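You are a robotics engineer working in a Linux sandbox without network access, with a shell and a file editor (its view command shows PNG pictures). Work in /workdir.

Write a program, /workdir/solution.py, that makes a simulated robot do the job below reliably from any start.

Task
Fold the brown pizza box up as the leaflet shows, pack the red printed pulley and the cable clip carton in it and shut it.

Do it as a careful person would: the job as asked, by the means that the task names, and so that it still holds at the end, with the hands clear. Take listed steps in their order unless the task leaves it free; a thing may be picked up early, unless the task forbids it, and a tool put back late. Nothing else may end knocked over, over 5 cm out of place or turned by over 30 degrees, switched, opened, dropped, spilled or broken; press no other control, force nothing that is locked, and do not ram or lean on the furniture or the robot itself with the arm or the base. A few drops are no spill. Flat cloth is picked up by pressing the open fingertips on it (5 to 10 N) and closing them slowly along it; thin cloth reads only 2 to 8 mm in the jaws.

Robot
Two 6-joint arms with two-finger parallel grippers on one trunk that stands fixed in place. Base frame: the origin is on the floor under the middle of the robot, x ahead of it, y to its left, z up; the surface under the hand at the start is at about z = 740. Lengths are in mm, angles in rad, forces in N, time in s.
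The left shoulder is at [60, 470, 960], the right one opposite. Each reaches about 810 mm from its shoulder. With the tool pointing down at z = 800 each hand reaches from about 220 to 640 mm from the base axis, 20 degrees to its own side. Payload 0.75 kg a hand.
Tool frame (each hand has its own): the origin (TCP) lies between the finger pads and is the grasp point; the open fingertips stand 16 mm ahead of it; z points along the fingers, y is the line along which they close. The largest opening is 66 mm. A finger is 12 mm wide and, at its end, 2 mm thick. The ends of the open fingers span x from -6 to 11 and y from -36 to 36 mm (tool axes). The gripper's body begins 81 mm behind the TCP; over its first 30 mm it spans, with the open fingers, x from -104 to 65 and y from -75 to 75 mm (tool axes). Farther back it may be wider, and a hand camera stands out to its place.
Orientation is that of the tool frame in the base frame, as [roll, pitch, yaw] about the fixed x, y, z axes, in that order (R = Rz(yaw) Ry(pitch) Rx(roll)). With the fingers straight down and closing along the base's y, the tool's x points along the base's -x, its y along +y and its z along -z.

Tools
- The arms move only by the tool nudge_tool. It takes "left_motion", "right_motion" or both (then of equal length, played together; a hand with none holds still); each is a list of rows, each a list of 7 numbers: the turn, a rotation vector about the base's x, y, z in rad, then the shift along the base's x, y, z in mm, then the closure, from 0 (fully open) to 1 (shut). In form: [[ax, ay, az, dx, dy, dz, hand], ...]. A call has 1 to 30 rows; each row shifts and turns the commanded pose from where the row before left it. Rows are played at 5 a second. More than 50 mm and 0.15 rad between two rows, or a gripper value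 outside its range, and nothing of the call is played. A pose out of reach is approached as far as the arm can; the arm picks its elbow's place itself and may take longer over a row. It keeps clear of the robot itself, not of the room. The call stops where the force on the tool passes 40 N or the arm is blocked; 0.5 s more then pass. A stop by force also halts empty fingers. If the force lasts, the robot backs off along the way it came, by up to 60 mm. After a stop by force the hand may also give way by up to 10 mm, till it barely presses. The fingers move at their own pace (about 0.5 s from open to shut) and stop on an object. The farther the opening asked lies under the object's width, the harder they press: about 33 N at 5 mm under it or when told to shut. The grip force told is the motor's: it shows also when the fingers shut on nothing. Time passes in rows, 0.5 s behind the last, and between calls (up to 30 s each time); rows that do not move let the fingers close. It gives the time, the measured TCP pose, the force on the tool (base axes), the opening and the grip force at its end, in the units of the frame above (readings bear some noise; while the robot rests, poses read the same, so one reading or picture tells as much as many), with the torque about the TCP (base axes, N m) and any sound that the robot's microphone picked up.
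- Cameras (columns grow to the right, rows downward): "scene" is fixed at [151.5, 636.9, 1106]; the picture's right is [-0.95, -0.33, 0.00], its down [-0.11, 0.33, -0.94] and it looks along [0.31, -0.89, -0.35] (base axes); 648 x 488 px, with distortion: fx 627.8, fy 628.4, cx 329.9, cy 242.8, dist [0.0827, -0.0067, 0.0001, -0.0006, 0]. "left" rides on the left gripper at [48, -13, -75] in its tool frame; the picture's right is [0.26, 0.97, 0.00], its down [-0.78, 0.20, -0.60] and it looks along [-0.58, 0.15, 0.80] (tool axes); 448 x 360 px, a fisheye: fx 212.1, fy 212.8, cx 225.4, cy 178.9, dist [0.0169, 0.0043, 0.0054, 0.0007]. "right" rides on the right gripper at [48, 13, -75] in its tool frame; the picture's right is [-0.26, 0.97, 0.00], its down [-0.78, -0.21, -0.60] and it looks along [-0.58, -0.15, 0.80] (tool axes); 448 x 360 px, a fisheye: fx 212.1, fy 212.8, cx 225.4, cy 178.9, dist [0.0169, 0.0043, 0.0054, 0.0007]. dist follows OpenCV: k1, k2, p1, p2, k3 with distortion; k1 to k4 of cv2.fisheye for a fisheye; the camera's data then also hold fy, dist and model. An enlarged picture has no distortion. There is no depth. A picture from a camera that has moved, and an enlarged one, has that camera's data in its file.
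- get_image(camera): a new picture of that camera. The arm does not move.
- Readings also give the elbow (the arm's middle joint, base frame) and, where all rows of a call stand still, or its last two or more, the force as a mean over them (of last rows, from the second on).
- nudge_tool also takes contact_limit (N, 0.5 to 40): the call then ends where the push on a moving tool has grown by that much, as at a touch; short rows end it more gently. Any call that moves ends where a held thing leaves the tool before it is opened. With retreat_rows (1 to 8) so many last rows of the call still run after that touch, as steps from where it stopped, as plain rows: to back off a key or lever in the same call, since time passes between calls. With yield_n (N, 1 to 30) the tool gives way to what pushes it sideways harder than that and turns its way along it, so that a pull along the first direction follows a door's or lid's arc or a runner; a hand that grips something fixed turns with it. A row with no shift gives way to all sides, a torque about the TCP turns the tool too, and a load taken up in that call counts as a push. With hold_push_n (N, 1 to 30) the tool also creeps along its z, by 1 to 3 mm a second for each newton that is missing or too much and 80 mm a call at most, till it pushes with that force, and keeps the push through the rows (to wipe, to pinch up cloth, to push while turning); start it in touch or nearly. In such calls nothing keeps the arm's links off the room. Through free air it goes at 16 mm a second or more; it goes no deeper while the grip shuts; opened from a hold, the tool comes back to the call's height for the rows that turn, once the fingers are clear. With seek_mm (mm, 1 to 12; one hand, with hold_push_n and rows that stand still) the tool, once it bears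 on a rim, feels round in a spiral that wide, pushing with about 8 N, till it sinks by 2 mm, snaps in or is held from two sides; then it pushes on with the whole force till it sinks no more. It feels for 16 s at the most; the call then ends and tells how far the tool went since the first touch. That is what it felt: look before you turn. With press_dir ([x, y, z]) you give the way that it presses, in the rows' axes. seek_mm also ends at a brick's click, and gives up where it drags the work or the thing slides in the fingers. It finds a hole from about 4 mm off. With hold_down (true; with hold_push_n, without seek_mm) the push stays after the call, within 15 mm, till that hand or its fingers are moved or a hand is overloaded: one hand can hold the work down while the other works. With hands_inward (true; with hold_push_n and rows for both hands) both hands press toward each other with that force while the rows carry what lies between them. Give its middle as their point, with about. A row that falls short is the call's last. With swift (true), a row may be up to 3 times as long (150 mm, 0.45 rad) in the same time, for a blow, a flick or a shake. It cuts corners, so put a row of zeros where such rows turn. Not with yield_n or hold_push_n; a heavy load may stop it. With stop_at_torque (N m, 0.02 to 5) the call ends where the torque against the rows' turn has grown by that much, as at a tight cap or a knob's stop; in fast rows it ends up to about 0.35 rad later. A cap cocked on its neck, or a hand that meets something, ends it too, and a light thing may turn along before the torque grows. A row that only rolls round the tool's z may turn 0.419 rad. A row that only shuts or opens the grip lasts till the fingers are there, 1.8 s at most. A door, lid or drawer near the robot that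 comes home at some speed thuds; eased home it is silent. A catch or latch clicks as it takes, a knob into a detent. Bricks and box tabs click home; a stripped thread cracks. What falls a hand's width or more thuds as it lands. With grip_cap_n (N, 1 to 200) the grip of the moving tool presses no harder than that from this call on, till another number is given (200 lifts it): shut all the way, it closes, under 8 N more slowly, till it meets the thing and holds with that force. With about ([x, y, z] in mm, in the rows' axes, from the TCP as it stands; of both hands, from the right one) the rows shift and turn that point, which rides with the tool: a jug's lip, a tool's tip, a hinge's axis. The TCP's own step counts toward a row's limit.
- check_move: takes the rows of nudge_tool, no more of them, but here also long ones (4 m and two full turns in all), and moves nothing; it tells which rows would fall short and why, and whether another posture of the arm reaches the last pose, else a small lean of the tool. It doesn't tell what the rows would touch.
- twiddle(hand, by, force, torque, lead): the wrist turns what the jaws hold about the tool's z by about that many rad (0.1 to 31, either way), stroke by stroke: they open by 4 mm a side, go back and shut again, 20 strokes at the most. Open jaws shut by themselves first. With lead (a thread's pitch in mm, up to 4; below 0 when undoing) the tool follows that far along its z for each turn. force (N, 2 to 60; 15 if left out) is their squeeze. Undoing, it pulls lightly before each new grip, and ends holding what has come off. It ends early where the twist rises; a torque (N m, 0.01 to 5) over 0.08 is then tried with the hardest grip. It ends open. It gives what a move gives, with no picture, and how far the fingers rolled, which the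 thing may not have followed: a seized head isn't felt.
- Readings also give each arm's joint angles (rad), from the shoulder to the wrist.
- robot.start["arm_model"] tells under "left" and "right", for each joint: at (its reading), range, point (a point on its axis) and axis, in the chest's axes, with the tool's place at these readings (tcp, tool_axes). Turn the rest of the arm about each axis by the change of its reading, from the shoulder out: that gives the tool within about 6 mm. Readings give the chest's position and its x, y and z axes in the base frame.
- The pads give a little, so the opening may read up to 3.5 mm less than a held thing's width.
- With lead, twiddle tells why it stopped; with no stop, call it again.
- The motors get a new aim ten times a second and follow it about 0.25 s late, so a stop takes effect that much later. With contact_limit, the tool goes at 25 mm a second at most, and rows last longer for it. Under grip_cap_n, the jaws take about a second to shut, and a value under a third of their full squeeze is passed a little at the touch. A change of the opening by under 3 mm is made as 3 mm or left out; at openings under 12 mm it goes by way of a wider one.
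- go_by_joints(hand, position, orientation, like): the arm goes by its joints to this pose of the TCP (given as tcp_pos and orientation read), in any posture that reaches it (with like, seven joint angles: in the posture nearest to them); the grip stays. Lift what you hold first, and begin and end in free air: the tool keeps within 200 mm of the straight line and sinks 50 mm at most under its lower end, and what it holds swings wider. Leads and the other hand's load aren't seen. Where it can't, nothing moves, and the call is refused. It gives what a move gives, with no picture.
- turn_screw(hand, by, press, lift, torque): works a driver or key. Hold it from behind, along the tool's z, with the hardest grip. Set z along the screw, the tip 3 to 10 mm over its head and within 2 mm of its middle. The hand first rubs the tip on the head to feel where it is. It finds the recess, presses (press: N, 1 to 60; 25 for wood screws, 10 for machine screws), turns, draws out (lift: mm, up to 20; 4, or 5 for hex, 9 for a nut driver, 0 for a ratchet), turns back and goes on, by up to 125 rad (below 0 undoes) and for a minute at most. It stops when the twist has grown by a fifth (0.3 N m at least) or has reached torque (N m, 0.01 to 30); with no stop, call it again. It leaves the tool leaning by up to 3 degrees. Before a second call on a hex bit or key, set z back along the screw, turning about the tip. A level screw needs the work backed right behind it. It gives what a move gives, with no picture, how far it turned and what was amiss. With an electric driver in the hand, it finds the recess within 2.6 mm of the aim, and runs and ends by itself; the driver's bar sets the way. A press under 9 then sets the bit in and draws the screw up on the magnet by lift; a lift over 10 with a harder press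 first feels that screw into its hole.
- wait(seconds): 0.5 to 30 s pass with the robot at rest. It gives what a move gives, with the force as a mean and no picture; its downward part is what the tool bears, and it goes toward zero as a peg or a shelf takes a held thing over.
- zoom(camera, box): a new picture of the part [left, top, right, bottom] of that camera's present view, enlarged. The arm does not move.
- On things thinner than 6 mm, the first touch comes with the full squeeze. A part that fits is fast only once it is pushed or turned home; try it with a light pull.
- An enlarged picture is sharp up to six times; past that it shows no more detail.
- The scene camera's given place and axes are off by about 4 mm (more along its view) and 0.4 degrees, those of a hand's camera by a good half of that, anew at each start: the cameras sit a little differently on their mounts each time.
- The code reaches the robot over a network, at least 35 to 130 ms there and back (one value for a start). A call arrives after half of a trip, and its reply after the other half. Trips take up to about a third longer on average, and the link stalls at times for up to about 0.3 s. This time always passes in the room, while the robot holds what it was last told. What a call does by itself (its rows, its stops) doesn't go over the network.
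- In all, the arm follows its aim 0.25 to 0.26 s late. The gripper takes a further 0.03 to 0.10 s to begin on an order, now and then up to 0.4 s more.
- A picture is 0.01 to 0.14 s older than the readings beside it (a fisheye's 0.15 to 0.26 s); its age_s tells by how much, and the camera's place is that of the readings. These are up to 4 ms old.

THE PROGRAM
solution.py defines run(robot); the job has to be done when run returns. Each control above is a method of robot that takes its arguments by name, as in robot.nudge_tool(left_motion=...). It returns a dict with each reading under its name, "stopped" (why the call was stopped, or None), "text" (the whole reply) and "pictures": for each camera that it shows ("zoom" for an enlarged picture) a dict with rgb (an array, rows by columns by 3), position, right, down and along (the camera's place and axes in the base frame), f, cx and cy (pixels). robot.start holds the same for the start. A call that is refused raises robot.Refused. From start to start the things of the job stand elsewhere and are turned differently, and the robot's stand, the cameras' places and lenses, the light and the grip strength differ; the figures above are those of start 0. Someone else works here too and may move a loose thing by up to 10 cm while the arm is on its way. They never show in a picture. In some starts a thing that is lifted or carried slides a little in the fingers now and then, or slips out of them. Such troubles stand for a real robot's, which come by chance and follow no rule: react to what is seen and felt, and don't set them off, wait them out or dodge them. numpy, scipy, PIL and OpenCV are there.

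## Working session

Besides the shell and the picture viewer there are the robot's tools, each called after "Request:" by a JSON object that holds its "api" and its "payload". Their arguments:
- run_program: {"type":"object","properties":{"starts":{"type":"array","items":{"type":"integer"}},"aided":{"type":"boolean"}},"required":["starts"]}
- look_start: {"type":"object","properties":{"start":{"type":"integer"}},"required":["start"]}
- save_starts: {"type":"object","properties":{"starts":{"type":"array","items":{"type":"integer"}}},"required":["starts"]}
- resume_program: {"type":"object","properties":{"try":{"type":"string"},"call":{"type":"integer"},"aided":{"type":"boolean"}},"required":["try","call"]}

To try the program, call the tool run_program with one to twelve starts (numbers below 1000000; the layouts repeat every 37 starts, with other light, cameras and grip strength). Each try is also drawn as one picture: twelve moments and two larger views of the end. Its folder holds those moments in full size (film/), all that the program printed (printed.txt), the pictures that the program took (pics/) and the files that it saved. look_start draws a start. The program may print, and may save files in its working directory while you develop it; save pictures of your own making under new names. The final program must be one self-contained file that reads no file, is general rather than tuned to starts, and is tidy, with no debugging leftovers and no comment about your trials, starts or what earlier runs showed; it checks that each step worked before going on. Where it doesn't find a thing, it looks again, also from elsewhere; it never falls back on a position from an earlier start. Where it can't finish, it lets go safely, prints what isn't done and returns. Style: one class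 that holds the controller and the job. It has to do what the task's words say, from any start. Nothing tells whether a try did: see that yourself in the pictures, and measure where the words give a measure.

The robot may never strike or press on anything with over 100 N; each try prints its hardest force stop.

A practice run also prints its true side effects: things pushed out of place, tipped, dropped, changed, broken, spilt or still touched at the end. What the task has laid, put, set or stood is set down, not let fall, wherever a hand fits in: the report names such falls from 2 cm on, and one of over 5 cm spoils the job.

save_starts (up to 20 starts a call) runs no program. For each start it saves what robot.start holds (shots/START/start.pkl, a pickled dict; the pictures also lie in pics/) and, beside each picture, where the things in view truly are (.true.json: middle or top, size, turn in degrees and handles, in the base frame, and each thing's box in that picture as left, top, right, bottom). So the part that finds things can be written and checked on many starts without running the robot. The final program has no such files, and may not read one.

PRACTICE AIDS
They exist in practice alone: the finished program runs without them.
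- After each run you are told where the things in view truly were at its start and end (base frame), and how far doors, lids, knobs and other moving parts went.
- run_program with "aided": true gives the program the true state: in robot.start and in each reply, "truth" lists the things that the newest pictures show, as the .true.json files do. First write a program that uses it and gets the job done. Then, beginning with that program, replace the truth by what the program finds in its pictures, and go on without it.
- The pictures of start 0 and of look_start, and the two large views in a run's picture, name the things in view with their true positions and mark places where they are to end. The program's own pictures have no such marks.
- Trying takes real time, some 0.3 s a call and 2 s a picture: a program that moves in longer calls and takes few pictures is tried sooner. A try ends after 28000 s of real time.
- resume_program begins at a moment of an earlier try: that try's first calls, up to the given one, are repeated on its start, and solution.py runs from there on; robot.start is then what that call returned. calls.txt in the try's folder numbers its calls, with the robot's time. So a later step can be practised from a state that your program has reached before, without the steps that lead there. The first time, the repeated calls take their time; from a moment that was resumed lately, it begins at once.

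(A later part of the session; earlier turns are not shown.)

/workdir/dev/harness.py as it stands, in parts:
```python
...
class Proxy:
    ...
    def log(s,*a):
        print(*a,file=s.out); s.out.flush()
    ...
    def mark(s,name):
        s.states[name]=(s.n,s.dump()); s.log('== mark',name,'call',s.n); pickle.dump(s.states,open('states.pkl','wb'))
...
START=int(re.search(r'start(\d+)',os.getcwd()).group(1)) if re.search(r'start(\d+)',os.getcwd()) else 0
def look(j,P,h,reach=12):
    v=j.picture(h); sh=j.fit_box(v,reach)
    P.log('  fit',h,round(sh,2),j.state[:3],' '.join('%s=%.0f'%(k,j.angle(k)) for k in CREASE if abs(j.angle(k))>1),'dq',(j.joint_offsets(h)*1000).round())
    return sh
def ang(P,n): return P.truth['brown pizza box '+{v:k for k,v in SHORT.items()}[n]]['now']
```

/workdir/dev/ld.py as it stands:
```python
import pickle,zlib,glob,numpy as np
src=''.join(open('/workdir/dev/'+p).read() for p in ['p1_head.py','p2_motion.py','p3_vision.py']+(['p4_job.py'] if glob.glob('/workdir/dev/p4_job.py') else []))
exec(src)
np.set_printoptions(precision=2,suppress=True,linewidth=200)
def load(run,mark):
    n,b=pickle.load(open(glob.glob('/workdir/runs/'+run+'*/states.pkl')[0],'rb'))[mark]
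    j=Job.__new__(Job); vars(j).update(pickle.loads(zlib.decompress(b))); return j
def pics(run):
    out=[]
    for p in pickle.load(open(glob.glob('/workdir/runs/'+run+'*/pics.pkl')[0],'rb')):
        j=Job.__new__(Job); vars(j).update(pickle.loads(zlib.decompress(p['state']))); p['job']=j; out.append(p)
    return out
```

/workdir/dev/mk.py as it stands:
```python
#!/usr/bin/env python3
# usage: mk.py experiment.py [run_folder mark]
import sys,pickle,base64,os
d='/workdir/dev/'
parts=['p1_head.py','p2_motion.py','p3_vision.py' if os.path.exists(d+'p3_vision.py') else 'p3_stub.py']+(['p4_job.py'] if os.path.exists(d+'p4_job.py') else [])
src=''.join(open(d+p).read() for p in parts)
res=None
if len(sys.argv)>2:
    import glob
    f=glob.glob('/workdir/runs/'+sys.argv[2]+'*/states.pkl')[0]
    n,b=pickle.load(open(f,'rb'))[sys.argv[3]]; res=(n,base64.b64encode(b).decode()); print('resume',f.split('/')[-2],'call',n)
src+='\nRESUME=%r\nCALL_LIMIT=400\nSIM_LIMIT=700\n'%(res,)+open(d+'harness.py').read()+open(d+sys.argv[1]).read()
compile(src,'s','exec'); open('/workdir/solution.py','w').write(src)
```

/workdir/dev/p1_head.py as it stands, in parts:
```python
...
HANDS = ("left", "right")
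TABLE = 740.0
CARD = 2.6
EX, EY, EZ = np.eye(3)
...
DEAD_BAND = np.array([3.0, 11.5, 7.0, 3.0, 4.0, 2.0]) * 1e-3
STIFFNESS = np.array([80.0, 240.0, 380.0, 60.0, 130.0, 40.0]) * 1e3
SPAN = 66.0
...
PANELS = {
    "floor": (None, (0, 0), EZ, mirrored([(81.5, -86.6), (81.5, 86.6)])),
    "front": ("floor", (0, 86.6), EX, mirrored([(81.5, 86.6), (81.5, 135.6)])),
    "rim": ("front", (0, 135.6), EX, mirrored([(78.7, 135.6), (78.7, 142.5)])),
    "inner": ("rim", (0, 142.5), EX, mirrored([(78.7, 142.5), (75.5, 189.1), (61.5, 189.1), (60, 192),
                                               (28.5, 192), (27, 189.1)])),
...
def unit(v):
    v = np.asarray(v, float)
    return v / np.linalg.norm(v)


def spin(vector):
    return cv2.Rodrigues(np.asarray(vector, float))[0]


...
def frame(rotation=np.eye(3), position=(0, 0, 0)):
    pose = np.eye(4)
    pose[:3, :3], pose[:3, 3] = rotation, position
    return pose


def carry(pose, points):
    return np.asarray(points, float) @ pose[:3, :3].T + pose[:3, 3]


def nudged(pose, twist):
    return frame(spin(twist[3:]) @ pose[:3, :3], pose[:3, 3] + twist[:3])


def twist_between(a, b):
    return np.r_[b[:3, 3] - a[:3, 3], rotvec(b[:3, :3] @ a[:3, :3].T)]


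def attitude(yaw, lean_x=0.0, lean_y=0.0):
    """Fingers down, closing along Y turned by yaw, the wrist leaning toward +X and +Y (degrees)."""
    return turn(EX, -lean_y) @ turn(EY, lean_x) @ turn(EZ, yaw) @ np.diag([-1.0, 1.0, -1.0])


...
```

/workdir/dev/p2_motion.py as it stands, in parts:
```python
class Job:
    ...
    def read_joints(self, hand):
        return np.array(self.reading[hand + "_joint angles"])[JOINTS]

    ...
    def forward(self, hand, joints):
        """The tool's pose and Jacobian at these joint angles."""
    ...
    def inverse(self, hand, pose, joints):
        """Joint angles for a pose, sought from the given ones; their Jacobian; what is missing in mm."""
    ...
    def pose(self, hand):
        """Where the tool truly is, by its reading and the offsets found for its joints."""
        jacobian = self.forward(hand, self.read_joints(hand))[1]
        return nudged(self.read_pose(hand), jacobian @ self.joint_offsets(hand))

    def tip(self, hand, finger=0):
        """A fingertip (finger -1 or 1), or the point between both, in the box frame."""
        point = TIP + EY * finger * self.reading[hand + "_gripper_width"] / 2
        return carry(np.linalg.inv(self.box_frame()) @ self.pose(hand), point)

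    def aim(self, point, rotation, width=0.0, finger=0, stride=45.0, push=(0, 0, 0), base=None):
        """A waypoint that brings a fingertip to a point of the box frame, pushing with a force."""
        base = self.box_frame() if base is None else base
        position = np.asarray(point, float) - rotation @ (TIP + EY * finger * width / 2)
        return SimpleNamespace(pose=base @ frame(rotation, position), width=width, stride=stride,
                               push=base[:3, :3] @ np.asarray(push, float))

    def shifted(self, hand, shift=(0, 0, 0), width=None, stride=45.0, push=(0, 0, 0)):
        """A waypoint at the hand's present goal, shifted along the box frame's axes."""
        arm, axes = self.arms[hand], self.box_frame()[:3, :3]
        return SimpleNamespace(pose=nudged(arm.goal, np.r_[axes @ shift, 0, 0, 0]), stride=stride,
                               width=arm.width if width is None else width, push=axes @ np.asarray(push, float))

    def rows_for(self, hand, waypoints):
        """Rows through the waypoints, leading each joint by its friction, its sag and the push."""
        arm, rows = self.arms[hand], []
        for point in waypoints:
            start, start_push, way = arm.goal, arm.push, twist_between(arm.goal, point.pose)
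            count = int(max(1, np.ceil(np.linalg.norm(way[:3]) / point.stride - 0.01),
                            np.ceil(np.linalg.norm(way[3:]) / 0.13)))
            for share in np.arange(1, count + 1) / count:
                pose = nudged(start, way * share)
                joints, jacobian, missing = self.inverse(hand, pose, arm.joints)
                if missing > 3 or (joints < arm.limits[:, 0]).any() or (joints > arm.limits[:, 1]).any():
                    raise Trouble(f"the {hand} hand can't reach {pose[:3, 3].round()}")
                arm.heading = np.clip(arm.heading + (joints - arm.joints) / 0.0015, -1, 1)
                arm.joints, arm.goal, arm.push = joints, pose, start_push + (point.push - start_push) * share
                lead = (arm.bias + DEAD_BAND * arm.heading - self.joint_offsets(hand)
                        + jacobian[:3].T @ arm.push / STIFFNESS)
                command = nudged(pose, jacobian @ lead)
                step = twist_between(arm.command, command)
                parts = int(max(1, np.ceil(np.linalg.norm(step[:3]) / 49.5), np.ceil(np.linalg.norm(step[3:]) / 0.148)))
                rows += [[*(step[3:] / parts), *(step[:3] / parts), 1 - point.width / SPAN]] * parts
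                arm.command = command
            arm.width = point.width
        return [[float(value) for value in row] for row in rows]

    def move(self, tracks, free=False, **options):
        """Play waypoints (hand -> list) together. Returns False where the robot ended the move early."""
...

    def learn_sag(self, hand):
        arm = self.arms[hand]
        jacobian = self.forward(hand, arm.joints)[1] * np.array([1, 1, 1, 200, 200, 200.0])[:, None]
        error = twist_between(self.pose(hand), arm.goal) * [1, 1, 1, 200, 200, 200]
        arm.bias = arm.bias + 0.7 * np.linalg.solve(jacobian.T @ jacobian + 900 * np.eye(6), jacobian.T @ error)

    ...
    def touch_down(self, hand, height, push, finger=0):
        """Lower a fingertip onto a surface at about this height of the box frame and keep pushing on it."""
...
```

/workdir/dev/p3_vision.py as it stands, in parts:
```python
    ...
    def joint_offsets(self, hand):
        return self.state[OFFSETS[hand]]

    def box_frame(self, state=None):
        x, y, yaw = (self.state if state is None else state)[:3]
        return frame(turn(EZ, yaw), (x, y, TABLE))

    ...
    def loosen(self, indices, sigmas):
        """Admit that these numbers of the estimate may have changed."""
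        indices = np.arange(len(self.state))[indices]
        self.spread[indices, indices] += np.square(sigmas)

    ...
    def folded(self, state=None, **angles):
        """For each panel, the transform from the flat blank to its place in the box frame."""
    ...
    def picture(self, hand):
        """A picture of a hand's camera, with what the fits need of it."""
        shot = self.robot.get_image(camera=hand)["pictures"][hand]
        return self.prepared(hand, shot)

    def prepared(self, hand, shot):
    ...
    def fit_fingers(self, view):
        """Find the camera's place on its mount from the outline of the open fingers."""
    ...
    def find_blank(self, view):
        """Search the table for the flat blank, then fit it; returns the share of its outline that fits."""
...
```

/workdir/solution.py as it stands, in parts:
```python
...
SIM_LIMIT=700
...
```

View /workdir/m1.png

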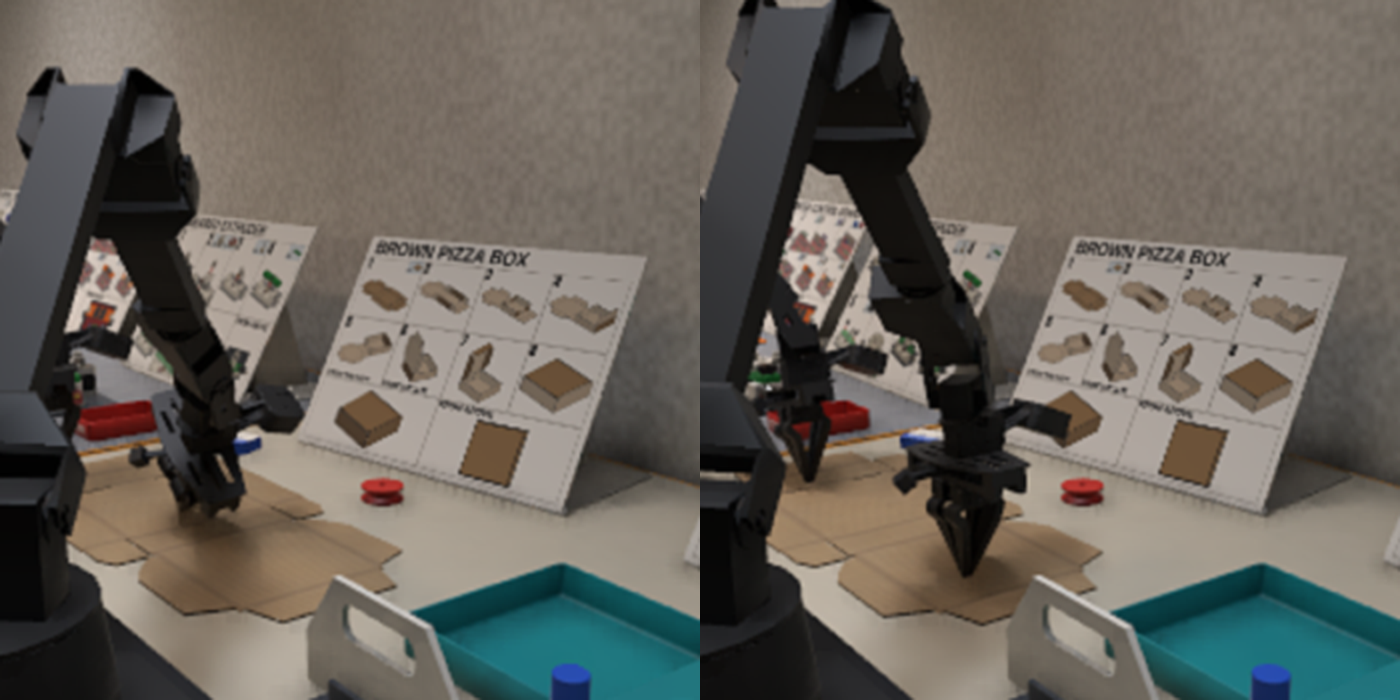

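```bash
cd /workdir/dev
cat > col.py <<'E'
from ld import *
from scipy.spatial import cKDTree
def boxpts(lo,hi,s=6):
    g=np.stack(np.meshgrid(*[np.linspace(a,b,max(2,int((b-a)/s)+1)) for a,b in zip(lo,hi)],indexing='ij'),-1).reshape(-1,3)
    return g[((g==lo)|(g==hi)).any(1)]
def hand_parts(hand,w):
    f=[]
    for s in(-1,1):
        for b in np.arange(0,94,2.):
            x0=-1-.385*min(b,68); x1=9+.21*min(b,52)+(.6*(min(b,66)-52) if b>52 else 0); y0=w/2+.083*min(b,50); y1=w/2+1.2+.46*min(b,50)
            for x in np.linspace(x0,x1,5): f+=[(x,s*y0,16-b),(x,s*y1,16-b)]
            for x in (x0,x1): f+=[(x,s*(y0+y1)/2,16-b)]
    cy=-13 if hand=='left' else 13
    body=[(36*np.cos(a),36*np.sin(a),z) for a in np.arange(0,6.28,.2) for z in np.arange(-235,-100,6.)]
    return dict(finger=np.array(f),rail=boxpts((-32,-75,-102),(30,75,-77)),cam=boxpts((34,cy-14,-95),(65,cy+14,-66)),bracket=boxpts((-110,-25,-152),(-30,25,-103)),body=np.array(body))
def placed(j,hand,wp):
    q,J,miss=j.inverse(hand,wp.pose,wp.__dict__.get('q',seed(j,hand,wp.pose)))
    parts={k:carry(wp.pose,v) for k,v in hand_parts(hand,wp.width).items()}
    arm=j.arms[hand]; pose=np.eye(4); pts=[]
    for axis,point,a in zip(arm.axes,arm.points,q-arm.home):
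        pts.append(carry(pose,point)); R=spin(axis*a); pose=pose@frame(R,point-R@point)
    e,wr=pts[2],carry(wp.pose,(0,0,-200)); d=unit(wr-e); u=unit(np.cross(d,EZ)); v=np.cross(d,u)
    parts['forearm']=np.array([e+(wr-e)*t+38*(u*np.cos(a)+v*np.sin(a)) for t in np.linspace(0,1,40) for a in np.arange(0,6.28,.3)])
    return parts,q,miss
def seed(j,hand,pose):
    arm=j.arms[hand]; q=arm.home.copy(); start=j.forward(hand,q)[0]; way=twist_between(start,pose)
    for s in np.linspace(.1,1,10): q=j.inverse(hand,nudged(start,way*s),q)[0]
    return q
def gap(A,B):
    best=(1e9,)
    for ka,a in A.items():
        t=cKDTree(a)
        for kb,b in B.items():
            d=t.query(b)[0].min()
            if d<best[0]: best=(round(d),ka,kb)
    return best
def card(j,**ang):
    out={}
    for n,p in j.folded(**{k.replace('_',' '):v for k,v in ang.items()}).items():
        o=np.array(PANELS[n][3],np.float32); g=np.stack(np.meshgrid(np.arange(o[:,0].min(),o[:,0].max()+.1,3),np.arange(o[:,1].min(),o[:,1].max()+.1,3)),-1).reshape(-1,2)
        g=np.array([q for q in g if cv2.pointPolygonTest(o,(float(q[0]),float(q[1])),False)>=0]+list(np.concatenate([np.linspace(a,b,40) for a,b in zip(o,np.roll(o,-1,0))])))
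        out[n]=carry(j.box_frame()@p,np.c_[g,np.full(len(g),1.3)])
    return out
def fresh(x=395,y=40,th=0):
    class R: start=pickle.load(open('/workdir/shots/2/start.pkl','rb'))
    j=Job(R); j.state[:3]=x,y,th; return j
def report(j,L=None,R=None,tag='',**ang):
    P={};s=tag
    for h,wp in(('left',L),('right',R)):
        if wp is None: continue
        P[h],q,miss=placed(j,h,wp); lim=j.arms[h].limits
        reach=np.linalg.norm(carry(wp.pose,(0,0,-200))-(60,470*(1 if h=='left' else -1),960))
        low={k:v for k,v in P[h].items() if k!='finger'}
        s+=' | %s q%s%s reach %.0f minx %.0f z %.0f'%(h[0],q.round(1),' LIM' if ((q<lim[:,0])|(q>lim[:,1])).any() else '',reach,min(v[:,0].min() for v in low.values()),min(v[:,2].min() for v in low.values())-TABLE)+(' MISS%.0f'%miss if miss>1 else '')
        if ang: s+=' card%s'%(gap(low,card(j,**ang)),)
    if len(P)==2: s+=' | hands %s'%(gap(P['left'],P['right']),)
    print(s.replace("'",""))
E
cat > t2.py <<'E'
from col import *
j=fresh(); print(j.arms['left'].limits.T)
for hy,hl in ((0,(-10,-35)),(0,(0,-40)),(-90,(0,-40)),(90,(0,-40)),(180,(0,-40))):
    H=j.aim((5,0,2.6),attitude(hy,*hl))
    for yaw in(-90,):
      for side,s in(('near',-1),('far',1)):
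        A=attitude(yaw,12*s,20)
        f=s*(1 if yaw<0 else -1)
        report(j,j.aim((s*131,15,0),A,35,f),H,f'H{hy} {side} 0')
        report(j,j.aim((s*62,15,38),A,35,f),H,f'H{hy} {side} 115')
E
python3 t2.py
```

```text
[[-3.05 -1.82  0.03 -3.05 -1.83 -3.05]
 [ 3.05  1.22  3.11  3.05  2.2   3.05]]
H0 near 0 | l q[ 1.1  0.6  1.9 -0.1  0.2 -0.3] reach 388 minx 118 z 53 | r q[0.9 0.9 1.4 0.7 0.3 0.4] reach 496 minx 191 z 31 | hands (24, rail, rail)
H0 near 115 | l q[ 1.   0.5  1.8  0.1  0.4 -0.6] reach 424 minx 145 z 91 | r q[0.9 0.9 1.4 0.7 0.3 0.4] reach 496 minx 191 z 31 | hands (1, finger, rail)
H0 far 0 | l q[ 0.6  1.3  0.4  0.4  1.4 -1.1] LIM reach 603 minx 288 z 58 | r q[0.9 0.9 1.4 0.7 0.3 0.4] reach 496 minx 191 z 31 | hands (31, bracket, bracket)
H0 far 115 | l q[ 0.7  0.9  1.1  0.4  1.1 -1.1] reach 548 minx 245 z 96 | r q[0.9 0.9 1.4 0.7 0.3 0.4] reach 496 minx 191 z 31 | hands (7, finger, rail)
H0 near 0 | l q[ 1.1  0.6  1.9 -0.1  0.2 -0.3] reach 388 minx 118 z 53 | r q[0.8 0.9 1.3 1.  0.6 0.1] reach 509 minx 214 z 26 | hands (45, rail, rail)
H0 near 115 | l q[ 1.   0.5  1.8  0.1  0.4 -0.6] reach 424 minx 145 z 91 | r q[0.8 0.9 1.3 1.  0.6 0.1] reach 509 minx 214 z 26 | hands (15, finger, rail)
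H0 far 0 | l q[ 0.6  1.3  0.4  0.4  1.4 -1.1] LIM reach 603 minx 288 z 58 | r q[0.8 0.9 1.3 1.  0.6 0.1] reach 509 minx 214 z 26 | hands (29, rail, rail)
H0 far 115 | l q[ 0.7  0.9  1.1  0.4  1.1 -1.1] reach 548 minx 245 z 96 | r q[0.8 0.9 1.3 1.  0.6 0.1] reach 509 minx 214 z 26 | hands (14, finger, rail)
H-90 near 0 | l q[ 1.1  0.6  1.9 -0.1  0.2 -0.3] reach 388 minx 118 z 53 | r q[0.8 0.9 1.4 1.  0.5 1.6] reach 504 minx 212 z 20 | hands (56, finger, rail)
H-90 near 115 | l q[ 1.   0.5  1.8  0.1  0.4 -0.6] reach 424 minx 145 z 91 | r q[0.8 0.9 1.4 1.  0.5 1.6] reach 504 minx 212 z 20 | hands (27, finger, cam)
H-90 far 0 | l q[ 0.6  1.3  0.4  0.4  1.4 -1.1] LIM reach 603 minx 288 z 58 | r q[0.8 0.9 1.4 1.  0.5 1.6] reach 504 minx 212 z 20 | hands (39, rail, cam)
H-90 far 115 | l q[ 0.7  0.9  1.1  0.4  1.1 -1.1] reach 548 minx 245 z 96 | r q[0.8 0.9 1.4 1.  0.5 1.6] reach 504 minx 212 z 20 | hands (18, finger, cam)
H90 near 0 | l q[ 1.1  0.6  1.9 -0.1  0.2 -0.3] reach 388 minx 118 z 53 | r q[ 0.8  0.9  1.3  1.   0.6 -1.5] reach 508 minx 211 z 26 | hands (50, finger, rail)
H90 near 115 | l q[ 1.   0.5  1.8  0.1  0.4 -0.6] reach 424 minx 145 z 91 | r q[ 0.8  0.9  1.3  1.   0.6 -1.5] reach 508 minx 211 z 26 | hands (12, rail, bracket)
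H90 far 0 | l q[ 0.6  1.3  0.4  0.4  1.4 -1.1] LIM reach 603 minx 288 z 58 | r q[ 0.8  0.9  1.3  1.   0.6 -1.5] reach 508 minx 211 z 26 | hands (47, finger, rail)
H90 far 115 | l q[ 0.7  0.9  1.1  0.4  1.1 -1.1] reach 548 minx 245 z 96 | r q[ 0.8  0.9  1.3  1.   0.6 -1.5] reach 508 minx 211 z 26 | hands (12, rail, bracket)
H180 near 0 | l q[ 1.1  0.6  1.9 -0.1  0.2 -0.3] reach 388 minx 118 z 53 | r q[0.8 0.9 1.4 1.  0.5 3.2] LIM reach 503 minx 210 z 26 | hands (36, rail, rail)
H180 near 115 | l q[ 1.   0.5  1.8  0.1  0.4 -0.6] reach 424 minx 145 z 91 | r q[0.8 0.9 1.4 1.  0.5 3.2] LIM reach 503 minx 210 z 26 | hands (15, finger, rail)
H180 far 0 | l q[ 0.6  1.3  0.4  0.4  1.4 -1.1] LIM reach 603 minx 288 z 58 | r q[0.8 0.9 1.4 1.  0.5 3.2] LIM reach 503 minx 210 z 26 | hands (36, rail, rail)
H180 far 115 | l q[ 0.7  0.9  1.1  0.4  1.1 -1.1] reach 548 minx 245 z 96 | r q[0.8 0.9 1.4 1.  0.5 3.2] LIM reach 503 minx 210 z 26 | hands (15, finger, rail)
```

```bash
cd /workdir/dev; sed -i 's/STIFFNESS = np.array(\[80.0, 240.0, 380.0, 60.0, 130.0, 40.0\])/STIFFNESS = np.array([65.0, 240.0, 380.0, 50.0, 120.0, 40.0])/' p1_head.py
python3 - <<'E'
s=open('p2_motion.py').read()
old=s[s.index("                lead = (arm.bias"):s.index("                step = twist_between(arm.command")]
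s=s.replace(old,"                command = self.command_for(hand, jacobian)\n")
s=s.replace('''    def rows_for(self''','''    def command_for(self, hand, jacobian):
        """The command that brings the tool to its goal: it leads each joint by its friction, its sag and the push."""
        arm = self.arms[hand]
        lead = arm.bias + DEAD_BAND * arm.heading - self.joint_offsets(hand) + jacobian[:3].T @ arm.push / STIFFNESS
        return nudged(arm.goal, jacobian @ lead)

    def rows_for(self''')
s=s.replace('''"""Rows through the waypoints, leading each joint by its friction, its sag and the push."""''','''"""The rows that take a hand through the waypoints."""''')
s=s.replace('''    def learn_sag(self''','''    def take_stock(self, hand):
        """Count the way on from where the tool is, whatever the robot's command has become."""
        arm = self.arms[hand]
        arm.goal, arm.joints = self.pose(hand), self.read_joints(hand)
        arm.command = self.command_for(hand, self.forward(hand, arm.joints)[1])

    def learn_sag(self''')
open('p2_motion.py','w').write(s)
E
cat > e6.py <<'E'
CALL_LIMIT=90; SIM_LIMIT=150
def ear(j,P):
    L=attitude(0,0,8); w=66
    def at(y,z,push=(0,0,0)): return j.aim((-101,y,z),L,w,1,stride=25,push=push)
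    def arc(a,r,f=0,stride=8):
        d=np.array([0,np.cos(np.radians(a)),np.sin(np.radians(a))])
        return j.aim(np.array([-101,83.3,z0])+r*d,L,w,1,stride=stride,push=-f*d)
    j.move({'left':[j.shifted('left',(0,0,40)),at(148,50),at(148,10)]},free=True)
    look(j,P,'left')
    z0=j.touch_down('left',0,4,1); P.log('z0',z0)
    j.move({'left':[at(142.6,z0,(0,-3,-2)),at(142.6,z0,(0,-7,-3)),arc(14,59,7,2),arc(28,59,7,3),arc(45,59,5,4),arc(55,52,0,4)]})
    for a,hold in ((75,0),(95,0),(115,0),(115,0),(115,15),(140,0)):
        j.move({'left':[arc(a-20,52),arc(a,52)]})
        if hold: j.reading=P.wait(seconds=hold)
        j.move({'left':[arc(a-20,52),arc(a-40,52)]})
    j.reading=P.wait(seconds=20)
def experiment(j,P):
    V=START//37%4
    for h in HANDS: j.fit_fingers(j.prepared(h,j.reading['pictures'][h]))
    W=frame(position=(0,0,TABLE))
    j.move({'left':[j.aim((380,170,230),attitude(-90,0,5),66,base=W)],'right':[j.aim((380,-250,230),attitude(90,0,-5),66,base=W)]},free=True)
    j.find_blank(j.picture('left')); look(j,P,'right',28)
    H=attitude(0,0,-40); L=[attitude(-100,-12,12),attitude(-90,-12,0),attitude(-90,-22,0),attitude(-90,-8,0)][V]; N=[15,15,12,0][V]; w=35; Y=20
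    j.move({'right':[j.aim((5,-20,70),H,66)],'left':[j.aim((-137,Y+10,70),L,66,-1)]},free=True)
    look(j,P,'left'); look(j,P,'right')
    j.move({'right':[j.aim((5,-8,14),H)],'left':[j.aim((-137,Y,12),L,w,-1)]},free=True)
    j.touch_down('right',CARD,22)
    j.loosen(slice(0,3),[2,2,.7]); look(j,P,'left')
    if V==3: return ear(j,P)
    j.move({'left':[j.aim((-135,Y,8),L,w,-1)]},free=True)
    z0=j.touch_down('left',0,4,-1); P.log('z0',z0)
    P.mark('a')
    def at(x,z,push=(0,0,0)): return j.aim((x,Y,z),L,w,-1,stride=8,push=push)
    j.move({'left':[at(-130.5,z0,(3,0,-2)),at(-130.5,z0,(6,0,-3)),at(-130.5,z0,(10,0,-3)),at(-130.5,z0,(N,0,-3))],'right':[j.shifted('right',push=(-x,0,-22)) for x in (0,2,4,N*.5)]})
    d=j.box_frame()[:3,0]
    for dz in (3.5,2.5,2.5,2.5):
        j.reading=P.nudge_tool(left_motion=[[0,0,0,0,0,dz,1-w/66]]*5,hold_push_n=N-2,press_dir=list(map(float,d)))
        P.log(j.tip('left',-1),j.tip('right'))
        if ang(P,'nS')>45 or j.tip('left',-1)[0]>-105: break
    j.picture('left')
    if ang(P,'nS')<12: return
    P.mark('b')
    for a in (65,90,105,115):
        for k in range(2):
            j.take_stock('left')
            j.move({'left':[at(-81.5-43*np.cos(np.radians(a)),1.3+43*np.sin(np.radians(a)),j.box_frame()[:3,:3].T@j.arms['left'].push)]})
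        P.log(j.tip('left',-1),j.tip('right'))
    j.move({'left':[j.shifted('left',(-50,0,5),stride=15)],'right':[j.shifted('right',push=(0,0,-22))]})
    j.reading=P.wait(seconds=2); j.picture('left')
E
./mk.py e6.py
```

```text
(no output)
```

Request:
{"api": "run_program", "payload": {"starts": [2,39,76,113], "aided": true}}

```text
start 2: the program ran to its end; ended at 21 s after 17 calls; force stops 0; side effects: order box is still touched; picture: runs/021_start2/film.png
truly, at the start (base frame, mm): brown pizza box middle [416.0, 74.0, 741.0], turned -180.0 degrees; red printed pulley middle [619.0, -61.0, 748.0], turned 167.0 degrees; brown pizza box inside top [416.0, 72.0, 743.0], turned -180.0 degrees; cable clip carton middle [584.0, 223.0, 748.0], turned 111.0 degrees; purple bed glue middle [287.0, -635.0, 787.0], turned -90.0 degrees; bed cleaner bottle middle [350.0, -590.0, 789.0], turned -90.0 degrees; red oil bottle middle [287.0, -700.0, 784.0], turned -90.0 degrees; orange dusting brush middle [287.0, -765.0, 782.0], turned -90.0 degrees; brown pizza box inner wall middle [415.0, 240.0, 741.0], turned to 0.0 degrees (shut 90.0, open 0.0); brown pizza box wall top middle [415.0, 213.0, 741.0], turned to -0.0 degrees (shut 90.0, open 0.0); brown pizza box front wall middle [415.0, 185.0, 741.0], turned to -0.0 degrees (shut 90.0, open 0.0); red scrap tray middle [505.0, 395.0, 754.0], turned -90.0 degrees; brown pizza box left front ear middle [521.0, 187.0, 741.0], turned to -0.0 degrees (shut 90.0, open 0.0); brown pizza box right front ear middle [309.0, 186.0, 741.0], turned to -0.0 degrees (shut 90.0, open 0.0); teal caddy middle [495.0, -491.0, 757.0], turned -90.0 degrees; white carrying handle middle [325.0, -445.0, 790.0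], turned 0.0 degrees
truly, at the end (base frame, mm): brown pizza box middle [420.0, 77.0, 741.0], turned 179.0 degrees; red printed pulley middle [619.0, -61.0, 748.0], turned 167.0 degrees; brown pizza box inside top [420.0, 75.0, 743.0], turned 179.0 degrees; cable clip carton middle [584.0, 223.0, 748.0], turned 111.0 degrees; brown pizza box right side middle [314.0, 79.0, 742.0], turned to 1.7 degrees (shut 90.0, open 0.0); brown pizza box back wall middle [418.0, -34.0, 741.0], turned to 0.1 degrees (shut 90.0, open 0.0); brown pizza box left side middle [526.0, 75.0, 741.0], turned to 0.1 degrees (shut 90.0, open 0.0); brown pizza box right front ear middle [316.0, 191.0, 742.0], turned to 0.0 degrees (shut 90.0, open 0.0); brown pizza box front wall middle [422.0, 188.0, 742.0], turned to 0.4 degrees (shut 90.0, open 0.0); brown pizza box left back ear middle [524.0, -36.0, 742.0], turned to 0.1 degrees (shut 90.0, open 0.0); brown pizza box wall top middle [422.0, 216.0, 742.0], turned to -0.0 degrees (shut 90.0, open 0.0); brown pizza box right back ear middle [312.0, -32.0, 742.0], turned to 0.1 degrees (shut 90.0, open 0.0); brown pizza box inner wall middle [423.0, 244.0, 742.0], turned to -0.0 degrees (shut 90.0, open 0.0); brown pizza box left front ear middle [528.0, 187.0, 742.0], turned to -0.0 degrees (shut 90.0, open 0.0); brown pizza box lid middle [416.0, -140.0, 742.0], turned to -0.1 degrees (shut 90.0, open 0.0); brown pizza box left lid wing middle [512.0, -145.0, 742.0], turned to 0.0 degrees (shut 90.0, open 0.0)
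truly, parts that move: brown pizza box inner wall turns from 90 (shut) to 0 (open) degrees: 0 at the start, 0 to 0 on the way, -0 at the end; brown pizza box wall top turns from 90 (shut) to 0 (open) degrees: -0 at the start, -0 to -0 on the way, -0 at the end; brown pizza box front wall turns from 90 (shut) to 0 (open) degrees: -0 at the start, -0 to 0.4 on the way, 0.4 at the end; brown pizza box left front ear turns from 90 (shut) to 0 (open) degrees: -0 at the start, -0 to -0 on the way, -0 at the end; brown pizza box right front ear turns from 90 (shut) to 0 (open) degrees: -0 at the start, -0 to -0 on the way, 0 at the end; brown pizza box lid flap turns from 90 (shut) to 0 (open) degrees: 0 at the start, 0 to 0 on the way, 0 at the end; brown pizza box lid turns from 90 (shut) to 0 (open) degrees: 0 at the start, -0.1 to 0 on the way, -0.1 at the end; brown pizza box right side turns from 90 (shut) to 0 (open) degrees: 0 at the start, 0 to 10.9 on the way, 1.7 at the end

start 39: the program ran to its end; ended at 33 s after 29 calls; force stops 0; side effects: order box is still touched; picture: runs/021_start39/film.png
truly, at the start (base frame, mm): brown pizza box middle [416.0, 74.0, 741.0], turned -180.0 degrees; red printed pulley middle [619.0, -61.0, 748.0], turned 167.0 degrees; brown pizza box inside top [416.0, 72.0, 743.0], turned -180.0 degrees; cable clip carton middle [584.0, 223.0, 748.0], turned 111.0 degrees; brown pizza box wall top middle [415.0, 213.0, 741.0], turned to -0.0 degrees (shut 90.0, open 0.0); brown pizza box inner wall middle [415.0, 240.0, 741.0], turned to 0.0 degrees (shut 90.0, open 0.0); brown pizza box front wall middle [415.0, 185.0, 741.0], turned to -0.0 degrees (shut 90.0, open 0.0); purple bed glue middle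 [287.0, -635.0, 787.0], turned -90.0 degrees; bed cleaner bottle middle [350.0, -590.0, 789.0], turned -90.0 degrees; brown pizza box right front ear middle [309.0, 185.0, 741.0], turned to -0.0 degrees (shut 90.0, open 0.0); red oil bottle middle [287.0, -700.0, 784.0], turned -90.0 degrees; orange dusting brush middle [287.0, -765.0, 782.0], turned -90.0 degrees; brown pizza box left front ear middle [521.0, 187.0, 741.0], turned to -0.0 degrees (shut 90.0, open 0.0); brown pizza box right side middle [310.0, 73.0, 741.0], turned to 0.0 degrees (shut 90.0, open 0.0); brown pizza box left side middle [522.0, 74.0, 741.0], turned to 0.0 degrees (shut 90.0, open 0.0); red scrap tray middle [505.0, 395.0, 754.0], turned -90.0 degrees
truly, at the end (base frame, mm): brown pizza box middle [418.0, 76.0, 741.0], turned 180.0 degrees; red printed pulley middle [619.0, -61.0, 748.0], turned 167.0 degrees; brown pizza box inside top [418.0, 75.0, 743.0], turned 180.0 degrees; cable clip carton middle [584.0, 223.0, 748.0], turned 111.0 degrees; brown pizza box right side middle [316.0, 76.0, 754.0], turned to 31.2 degrees (shut 90.0, open 0.0); brown pizza box back wall middle [418.0, -35.0, 741.0], turned to 0.1 degrees (shut 90.0, open 0.0); brown pizza box left side middle [525.0, 76.0, 742.0], turned to 0.1 degrees (shut 90.0, open 0.0); brown pizza box right back ear middle [316.0, -34.0, 754.0], turned to 0.1 degrees (shut 90.0, open 0.0); brown pizza box front wall middle [418.0, 188.0, 741.0], turned to 0.0 degrees (shut 90.0, open 0.0); brown pizza box right front ear middle [316.0, 189.0, 754.0], turned to 0.0 degrees (shut 90.0, open 0.0); brown pizza box wall top middle [418.0, 216.0, 742.0], turned to -0.0 degrees (shut 90.0, open 0.0); brown pizza box left front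 ear middle [524.0, 189.0, 742.0], turned to -0.0 degrees (shut 90.0, open 0.0); brown pizza box inner wall middle [418.0, 243.0, 742.0], turned to -0.0 degrees (shut 90.0, open 0.0); brown pizza box lid middle [418.0, -141.0, 742.0], turned to -0.1 degrees (shut 90.0, open 0.0); brown pizza box right lid wing middle [322.0, -144.0, 742.0], turned to -0.0 degrees (shut 90.0, open 0.0); brown pizza box left lid wing middle [514.0, -144.0, 742.0], turned to 0.0 degrees (shut 90.0, open 0.0)
truly, parts that move: brown pizza box wall top turns from 90 (shut) to 0 (open) degrees: -0 at the start, -0 to -0 on the way, -0 at the end; brown pizza box inner wall turns from 90 (shut) to 0 (open) degrees: 0 at the start, 0 to 0 on the way, -0 at the end; brown pizza box front wall turns from 90 (shut) to 0 (open) degrees: -0 at the start, -0 to -0 on the way, 0 at the end; brown pizza box right front ear turns from 90 (shut) to 0 (open) degrees: -0 at the start, -0 to -0 on the way, 0 at the end; brown pizza box left front ear turns from 90 (shut) to 0 (open) degrees: -0 at the start, -0 to -0 on the way, -0 at the end; brown pizza box right side turns from 90 (shut) to 0 (open) degrees: 0 at the start, 0 to 41.2 on the way, 31.2 at the end; brown pizza box left side turns from 90 (shut) to 0 (open) degrees: 0 at the start, 0 to 0.1 on the way, 0.1 at the end; brown pizza box lid flap turns from 90 (shut) to 0 (open) degrees: 0 at the start, 0 to 0 on the way, 0 at the end

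start 76: the program ran to its end; ended at 17 s after 15 calls; force stops 0; side effects: order box is still touched; picture: runs/021_start76/film.png
truly, at the start (base frame, mm): brown pizza box middle [416.0, 74.0, 741.0], turned -180.0 degrees; red printed pulley middle [619.0, -61.0, 748.0], turned 167.0 degrees; brown pizza box inside top [416.0, 72.0, 743.0], turned -180.0 degrees; cable clip carton middle [584.0, 223.0, 748.0], turned 111.0 degrees; brown pizza box right lid wing middle [321.0, -147.0, 741.0], turned to 0.0 degrees (shut 90.0, open 0.0); clogged drive shaft middle [505.0, 770.0, 779.0], turned -90.0 degrees; brown pizza box lid middle [417.0, -143.0, 741.0], turned to 0.0 degrees (shut 90.0, open 0.0); brown pizza box right back ear middle [311.0, -38.0, 741.0], turned to 0.0 degrees (shut 90.0, open 0.0); big white gear middle [490.0, 600.0, 808.0], turned -90.0 degrees; brown pizza box back wall middle [417.0, -37.0, 741.0], turned to -0.0 degrees (shut 90.0, open 0.0); green bearing cover middle [490.0, 600.0, 791.0], turned -90.0 degrees; orange shaft holder middle [505.0, 770.0, 747.0], turned -90.0 degrees; brown pizza box lid flap middle [418.0, -245.0, 741.0], turned to 0.0 degrees (shut 90.0, open 0.0); black thumb nut middle [490.0, 538.0, 804.0], turned -90.0 degrees; brown pizza box left lid wing middle [513.0, -146.0, 741.0], turned to 0.0 degrees (shut 90.0, open 0.0); brown pizza box right side middle [310.0, 73.0, 741.0], turned to 0.0 degrees (shut 90.0, open 0.0)
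truly, at the end (base frame, mm): brown pizza box middle [417.0, 75.0, 741.0], turned 180.0 degrees; red printed pulley middle [619.0, -61.0, 748.0], turned 167.0 degrees; brown pizza box inside top [417.0, 74.0, 743.0], turned 180.0 degrees; cable clip carton middle [584.0, 223.0, 748.0], turned 111.0 degrees; brown pizza box right side middle [311.0, 76.0, 742.0], turned to 0.7 degrees (shut 90.0, open 0.0); brown pizza box right front ear middle [311.0, 188.0, 742.0], turned to -0.0 degrees (shut 90.0, open 0.0); brown pizza box back wall middle [417.0, -36.0, 741.0], turned to 0.1 degrees (shut 90.0, open 0.0); brown pizza box left side middle [523.0, 75.0, 741.0], turned to 0.1 degrees (shut 90.0, open 0.0); brown pizza box front wall middle [417.0, 187.0, 741.0], turned to 0.0 degrees (shut 90.0, open 0.0); brown pizza box left back ear middle [523.0, -36.0, 741.0], turned to 0.1 degrees (shut 90.0, open 0.0); brown pizza box wall top middle [417.0, 214.0, 742.0], turned to -0.0 degrees (shut 90.0, open 0.0); brown pizza box right back ear middle [311.0, -35.0, 742.0], turned to 0.1 degrees (shut 90.0, open 0.0); brown pizza box inner wall middle [418.0, 242.0, 742.0], turned to -0.0 degrees (shut 90.0, open 0.0); brown pizza box left front ear middle [523.0, 187.0, 742.0], turned to -0.0 degrees (shut 90.0, open 0.0); brown pizza box lid middle [416.0, -142.0, 741.0], turned to -0.1 degrees (shut 90.0, open 0.0); brown pizza box left lid wing middle [512.0, -145.0, 742.0], turned to 0.0 degrees (shut 90.0, open 0.0)
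truly, parts that move: brown pizza box right lid wing turns from 90 (shut) to 0 (open) degrees: 0 at the start, 0 to 0 on the way, 0 at the end; brown pizza box lid turns from 90 (shut) to 0 (open) degrees: 0 at the start, -0.1 to 0 on the way, -0.1 at the end; brown pizza box right back ear turns from 90 (shut) to 0 (open) degrees: 0 at the start, 0 to 0.1 on the way, 0.1 at the end; brown pizza box back wall turns from 90 (shut) to 0 (open) degrees: -0 at the start, -0 to 0.1 on the way, 0.1 at the end; brown pizza box lid flap turns from 90 (shut) to 0 (open) degrees: 0 at the start, 0 to 0 on the way, 0 at the end; brown pizza box left lid wing turns from 90 (shut) to 0 (open) degrees: 0 at the start, 0 to 0 on the way, 0 at the end; brown pizza box right side turns from 90 (shut) to 0 (open) degrees: 0 at the start, 0 to 5 on the way, 0.7 at the end; brown pizza box front wall turns from 90 (shut) to 0 (open) degrees: -0 at the start, -0 to -0 on the way, 0 at the end

start 113: the program ran to its end; ended at 79 s after 28 calls; force stops 1, the hardest at 42 N; side effects: order box is still touched; order box right front ear is still touched; picture: runs/021_start113/film.png
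truly, at the start (base frame, mm): brown pizza box middle [416.0, 74.0, 741.0], turned -180.0 degrees; red printed pulley middle [619.0, -61.0, 748.0], turned 167.0 degrees; brown pizza box inside top [416.0, 72.0, 743.0], turned -180.0 degrees; cable clip carton middle [584.0, 223.0, 748.0], turned 111.0 degrees; red scrap tray middle [505.0, 395.0, 754.0], turned -90.0 degrees; black thumb nut middle [490.0, 538.0, 804.0], turned -90.0 degrees; purple bed glue middle [287.0, -635.0, 787.0], turned -90.0 degrees; bed cleaner bottle middle [350.0, -590.0, 789.0], turned -90.0 degrees; red oil bottle middle [287.0, -700.0, 784.0], turned -90.0 degrees; orange dusting brush middle [287.0, -765.0, 782.0], turned -90.0 degrees; brown pizza box inner wall middle [415.0, 240.0, 741.0], turned to 0.0 degrees (shut 90.0, open 0.0); brown pizza box wall top middle [415.0, 213.0, 741.0], turned to -0.0 degrees (shut 90.0, open 0.0); big white gear middle [490.0, 600.0, 808.0], turned -90.0 degrees; brown pizza box left front ear middle [521.0, 187.0, 741.0], turned to -0.0 degrees (shut 90.0, open 0.0); green bearing cover middle [490.0, 600.0, 791.0], turned -90.0 degrees; brown pizza box front wall middle [415.0, 185.0, 741.0], turned to -0.0 degrees (shut 90.0, open 0.0)
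truly, at the end (base frame, mm): brown pizza box middle [426.0, 66.0, 741.0], turned -176.0 degrees; brown pizza box inside top [427.0, 65.0, 743.0], turned -176.0 degrees; cable clip carton middle [584.0, 223.0, 748.0], turned 111.0 degrees; brown pizza box right front ear middle [315.0, 145.0, 771.0], turned to 83.8 degrees (shut 90.0, open 0.0); brown pizza box right side middle [321.0, 59.0, 741.0], turned to 0.0 degrees (shut 90.0, open 0.0); brown pizza box back wall middle [434.0, -45.0, 741.0], turned to 0.0 degrees (shut 90.0, open 0.0); brown pizza box left side middle [532.0, 73.0, 742.0], turned to 0.1 degrees (shut 90.0, open 0.0); brown pizza box front wall middle [419.0, 177.0, 742.0], turned to 0.1 degrees (shut 90.0, open 0.0); brown pizza box wall top middle [417.0, 205.0, 742.0], turned to -0.0 degrees (shut 90.0, open 0.0); brown pizza box right back ear middle [328.0, -51.0, 742.0], turned to 0.2 degrees (shut 90.0, open 0.0); brown pizza box left front ear middle [525.0, 185.0, 742.0], turned to -0.0 degrees (shut 90.0, open 0.0); brown pizza box inner wall middle [416.0, 232.0, 742.0], turned to -0.0 degrees (shut 90.0, open 0.0); brown pizza box lid middle [441.0, -151.0, 741.0], turned to -0.0 degrees (shut 90.0, open 0.0); brown pizza box left lid wing middle [537.0, -148.0, 741.0], turned to 0.0 degrees (shut 90.0, open 0.0); brown pizza box right lid wing middle [345.0, -160.0, 742.0], turned to 0.0 degrees (shut 90.0, open 0.0); brown pizza box lid flap middle [447.0, -252.0, 741.0], turned to 0.0 degrees (shut 90.0, open 0.0)
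truly, parts that move: brown pizza box inner wall turns from 90 (shut) to 0 (open) degrees: 0 at the start, 0 to 0 on the way, -0 at the end; brown pizza box wall top turns from 90 (shut) to 0 (open) degrees: -0 at the start, -0 to -0 on the way, -0 at the end; brown pizza box left front ear turns from 90 (shut) to 0 (open) degrees: -0 at the start, -0 to -0 on the way, -0 at the end; brown pizza box front wall turns from 90 (shut) to 0 (open) degrees: -0 at the start, -0 to 0.1 on the way, 0.1 at the end; brown pizza box lid flap turns from 90 (shut) to 0 (open) degrees: 0 at the start, 0 to 0 on the way, 0 at the end; brown pizza box right front ear turns from 90 (shut) to 0 (open) degrees: -0 at the start, -0 to 137.2 on the way, 83.8 at the end; brown pizza box lid turns from 90 (shut) to 0 (open) degrees: 0 at the start, -0.1 to 0 on the way, -0 at the end; brown pizza box right lid wing turns from 90 (shut) to 0 (open) degrees: 0 at the start, 0 to 0 on the way, 0 at the end
```

```bash
cd /workdir; for f in runs/021*; do echo $f; sed -n '/^z0\|Trace/,$p' $f/log.txt | sed 's/\. / /g; s/  */ /g; s/\[ /[/g; s/ \]/]/g' | cut -c1-220; done
```

```text
runs/021_start113
z0 2.2102914199878896
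#14 21s L tip[-100.4 96.7 44.1] lag[0.9 15.6 -5.3] F[-11.1 19.2 12.3] w66 box[416 74 741] 0 nS=1.5 nFE=39.6
#15 23s L tip[-99.3 81.8 55.2] lag[2 17.1 -1.8] F[-12.8 20.6 25] w66 box[419 72 741] 1 nS=1.1 nFE=55.3
#16 25s L tip[-100.5 100.5 33.6] lag[0.7 6.9 -3.1] F[-2.6 7 6.4] w66 box[419 72 741] 1 nS=0.7 nFE=27.1
#17 27s L tip[-100.4 37.9 67.5] lag[0.3 -8.1 8.9] F[-2.8 0.8 17.2] w66 box[421 71 741] 2 nFE=97.8
#18 28s L tip[-99.5 80.6 55.5] lag[1.4 0.1 6.1] F[-3.2 5 10.4] w66 box[421 71 741] 2 nS=1.2 nFE=53.5
#19 30s L tip[-98.6 68.7 62.1] lag[2.4 39.7 8.2] F[-0.9 -0.1 3.6] w66 box[421 71 741] 2 nS=1.1 nFE=66.4 !! stopped in row 5 (left hand): the force on the tool passed its limit at 42 N (the readings are from after the sto
#20 32s L tip[-98.1 62.3 63.9] lag[2.9 -1.6 6.9] F[-3.6 3.9 17.1] w66 box[425 68 742] 3 nFE=69.3
#21 34s L tip[-98.1 30.7 46.8] lag[3.1 1.9 -7.1] F[-2.9 3.9 0.4] w66 box[427 66 741] 4 nFE=102.7
#22 35s L tip[-99.6 63.7 50.3] lag[1.6 -0.6 -6.7] F[3.8 -4.1 -1.5] w66 box[427 66 741] 4 nFE=63.9
#23 37s L tip[-98.6 32.1 46.9] lag[2.6 3.2 -7] F[-2.5 4.2 2.8] w66 box[427 66 741] 4 nFE=101.2
#24 53s L tip[-98.7 29.8 46.7] lag[2.4 0.9 -7.2] F[-1.5 2.1 0.9] w66 R tip[15.2 -13 4.5] lag[9.2 -3.6 1.9] F[1 -0.5 1.1] w0 box[427 66 741] 4 nFE=103.4
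#25 54s L tip[-98.4 64.4 49.9] lag[2.8 0.2 -7.1] F[3.5 -3.6 -1.6] w66 box[427 66 741] 4 nFE=62.9
#26 57s L tip[-98.7 12.7 33.2] lag[2.5 1.7 -7.1] F[-2.8 5.1 1.6] w66 box[427 66 741] 4 nFE=137.2
#27 58s L tip[-101.2 42.5 49.5] lag[0.1 0.6 -8.5] F[2 -3.3 -1.9] w66 box[426 66 741] 4 nFE=84.7
#28 79s L tip[-101.1 43.4 51.6] lag[0.1 1.7 -6.4] F[1.5 -1.4 -1.6] w66 R tip[14.7 -12.5 4.3] lag[8.6 -3 1.7] F[0.3 -0.3 1.9] w0 box[426 66 741] 4 nFE=83.8
runs/021_start2
z0 1.8165669535062072
== mark a call 12
#13 15s L tip[-110.2 19.1 6.5] lag[3.6 1.2 0.6] F[-18.2 6.9 9.9] w38 R tip[6 -8.4 2.3] lag[1.4 0.8 -0.2] F[2 -10.4 29.6] w0 box[417 75 741] 0 
#14 17s L tip[-107 26.5 8.7] lag[7 8.2 2.9] F[-12 0.4 -3.6] w38 box[420 77 741] -1 nS=1.4
[-125.5 28.3 4.7] [7.6 -6.9 2.6]
#15 19s L tip[-105.1 26.3 17.3] lag[9.1 7.9 11.4] F[-14.9 2.2 -5.6] w38 box[420 77 741] -1 nS=10.9
[-123.8 28.3 13.4] [7.8 -6.8 2.6]
#16 20s L tip[-63.5 38 38.7] lag[50.2 19.7 32.7] F[-1.1 0.1 -4.3] w35 box[420 77 741] -1 nS=1.7
[-80.6 38.9 34.6] [7.7 -6.7 2.7]
#17 pic left box[420 77 741] -1 nS=1.7
runs/021_start39
z0 2.6451219324466706
== mark a call 12
#13 14s L tip[-111.2 23.5 6.9] lag[2.3 3.3 0.5] F[-20.5 10.1 8.9] w38 R tip[4.6 -6.5 3.2] lag[0.9 2.6 0.5] F[5.8 -7.1 28.4] w0 box[418 76 741] 0 
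#14 16s L tip[-111.1 25 11.1] lag[2.4 4.7 4.7] F[-12.2 -3.8 -5.4] w37 box[418 76 741] 0 nS=4.9
[-129.2 24.9 7.4] [5 -6.1 3.3]
#15 17s L tip[-109.2 25.3 20.2] lag[4.5 4.9 13.9] F[-13.8 -1.8 -4.4] w37 box[418 76 741] 0 nS=16.4
[-127.4 25.4 16.7] [5.3 -6 3.4]
#16 19s L tip[-99.4 25.4 39] lag[14.2 5.1 32.6] F[-14.6 2.3 1.7] w37 box[419 76 741] 0 nS=41.2
[-117.4 25.5 35.3] [5.4 -6 3.3]
#17 21s L tip[-57.5 43.9 55.5] lag[56 23.5 49.2] F[-1 1.6 -1.5] w35 box[419 76 741] 0 nS=31.3
[-74.6 42.7 51.7] [5.3 -5.9 3.3]
#18 pic left box[419 76 741] 0 nS=31.3
== mark b call 18
#19 22s L tip[-78 16.3 53.3] lag[4.3 -3.5 9.3] F[-2.9 4.3 1.2] w35 box[418 76 741] 0 nS=31.3
#20 23s L tip[-83 19.2 42.3] lag[-0.4 -0.6 -1.5] F[-0.8 -0 1.5] w35 box[418 76 741] 0 nS=31.3
[-100.1 19.2 38.7] [5.2 -5.9 3.5]
#21 25s L tip[-61.7 23.3 47.9] lag[2.7 3.3 -0.1] F[-2.3 4.4 2.5] w35 box[418 76 741] 0 nS=31.3
#22 25s L tip[-62.6 19.5 49.5] lag[1.7 -0.5 1.5] F[-2.8 3.6 1.4] w35 box[418 76 741] 0 nS=31.3
[-79.7 19.4 45.8] [5.2 -5.9 3.5]
#23 26s L tip[-52.2 20.8 45.1] lag[1.1 0.8 -1.4] F[-2.5 3.5 0.5] w35 box[418 76 741] 0 nS=31.3
#24 27s L tip[-53.4 18.5 46.5] lag[-0.1 -1.5 0] F[0.2 1.2 -2.1] w35 box[418 76 741] 0 nS=31.3
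[-70.6 18.4 42.9] [5.2 -5.8 3.5]
#25 28s L tip[-43.9 21.9 44.6] lag[2.3 1.9 0.7] F[-2.1 4.4 0.7] w35 box[418 76 741] 0 nS=31.3
#26 29s L tip[-45.3 18 44.4] lag[1 -2 0.5] F[-2.5 3.9 0.4] w35 box[418 76 741] 0 nS=31.3
[-62.4 18 40.8] [5.1 -5.8 3.5]
#27 30s L tip[-137.8 -5.9 43.8] lag[-41.5 -25.7 -5] F[2.5 -5.7 -2.5] w35 R tip[5.4 -6.3 3.4] lag[1.6 2.7 0.7] F[3.7 2.6 25.9] w0 box[418 76 741] 0 nS=31.2
#28 33s L tip[-138 -5.4 43.8] lag[-41.7 -25.2 -5] F[2.6 -5.7 -1.9] w35 R tip[5.3 -6.3 3.4] lag[1.5 2.7 0.7] F[3.7 2.7 25.8] w0 box[418 76 741] 0 nS=31.2
#29 pic left box[418 76 741] 0 nS=31.2
runs/021_start76
z0 1.1592900723683641
== mark a call 11
#12 14s L tip[-113.7 21.1 8.2] lag[0.6 1 0.4] F[-16.9 6.9 11.1] w37 R tip[5.1 -9 3.1] lag[0.7 0.6 0.5] F[-0.1 -10.9 30.1] w0 box[416 74 741] 0 
#13 15s L tip[-113 23.2 12.4] lag[1.4 2.9 4.7] F[-7.6 -5.4 -4.8] w37 box[417 75 741] 0 nS=5.0
[-129.9 23 5.6] [5.8 -8.3 3]
#14 17s L tip[-77 40.6 25.9] lag[37.4 19.8 18] F[0.7 1 -3.5] w35 box[417 75 741] 0 nS=0.7
[-93.2 39.9 19.3] [5.9 -8.2 2.9]
#15 pic left box[417 75 741] 0 nS=0.7
```

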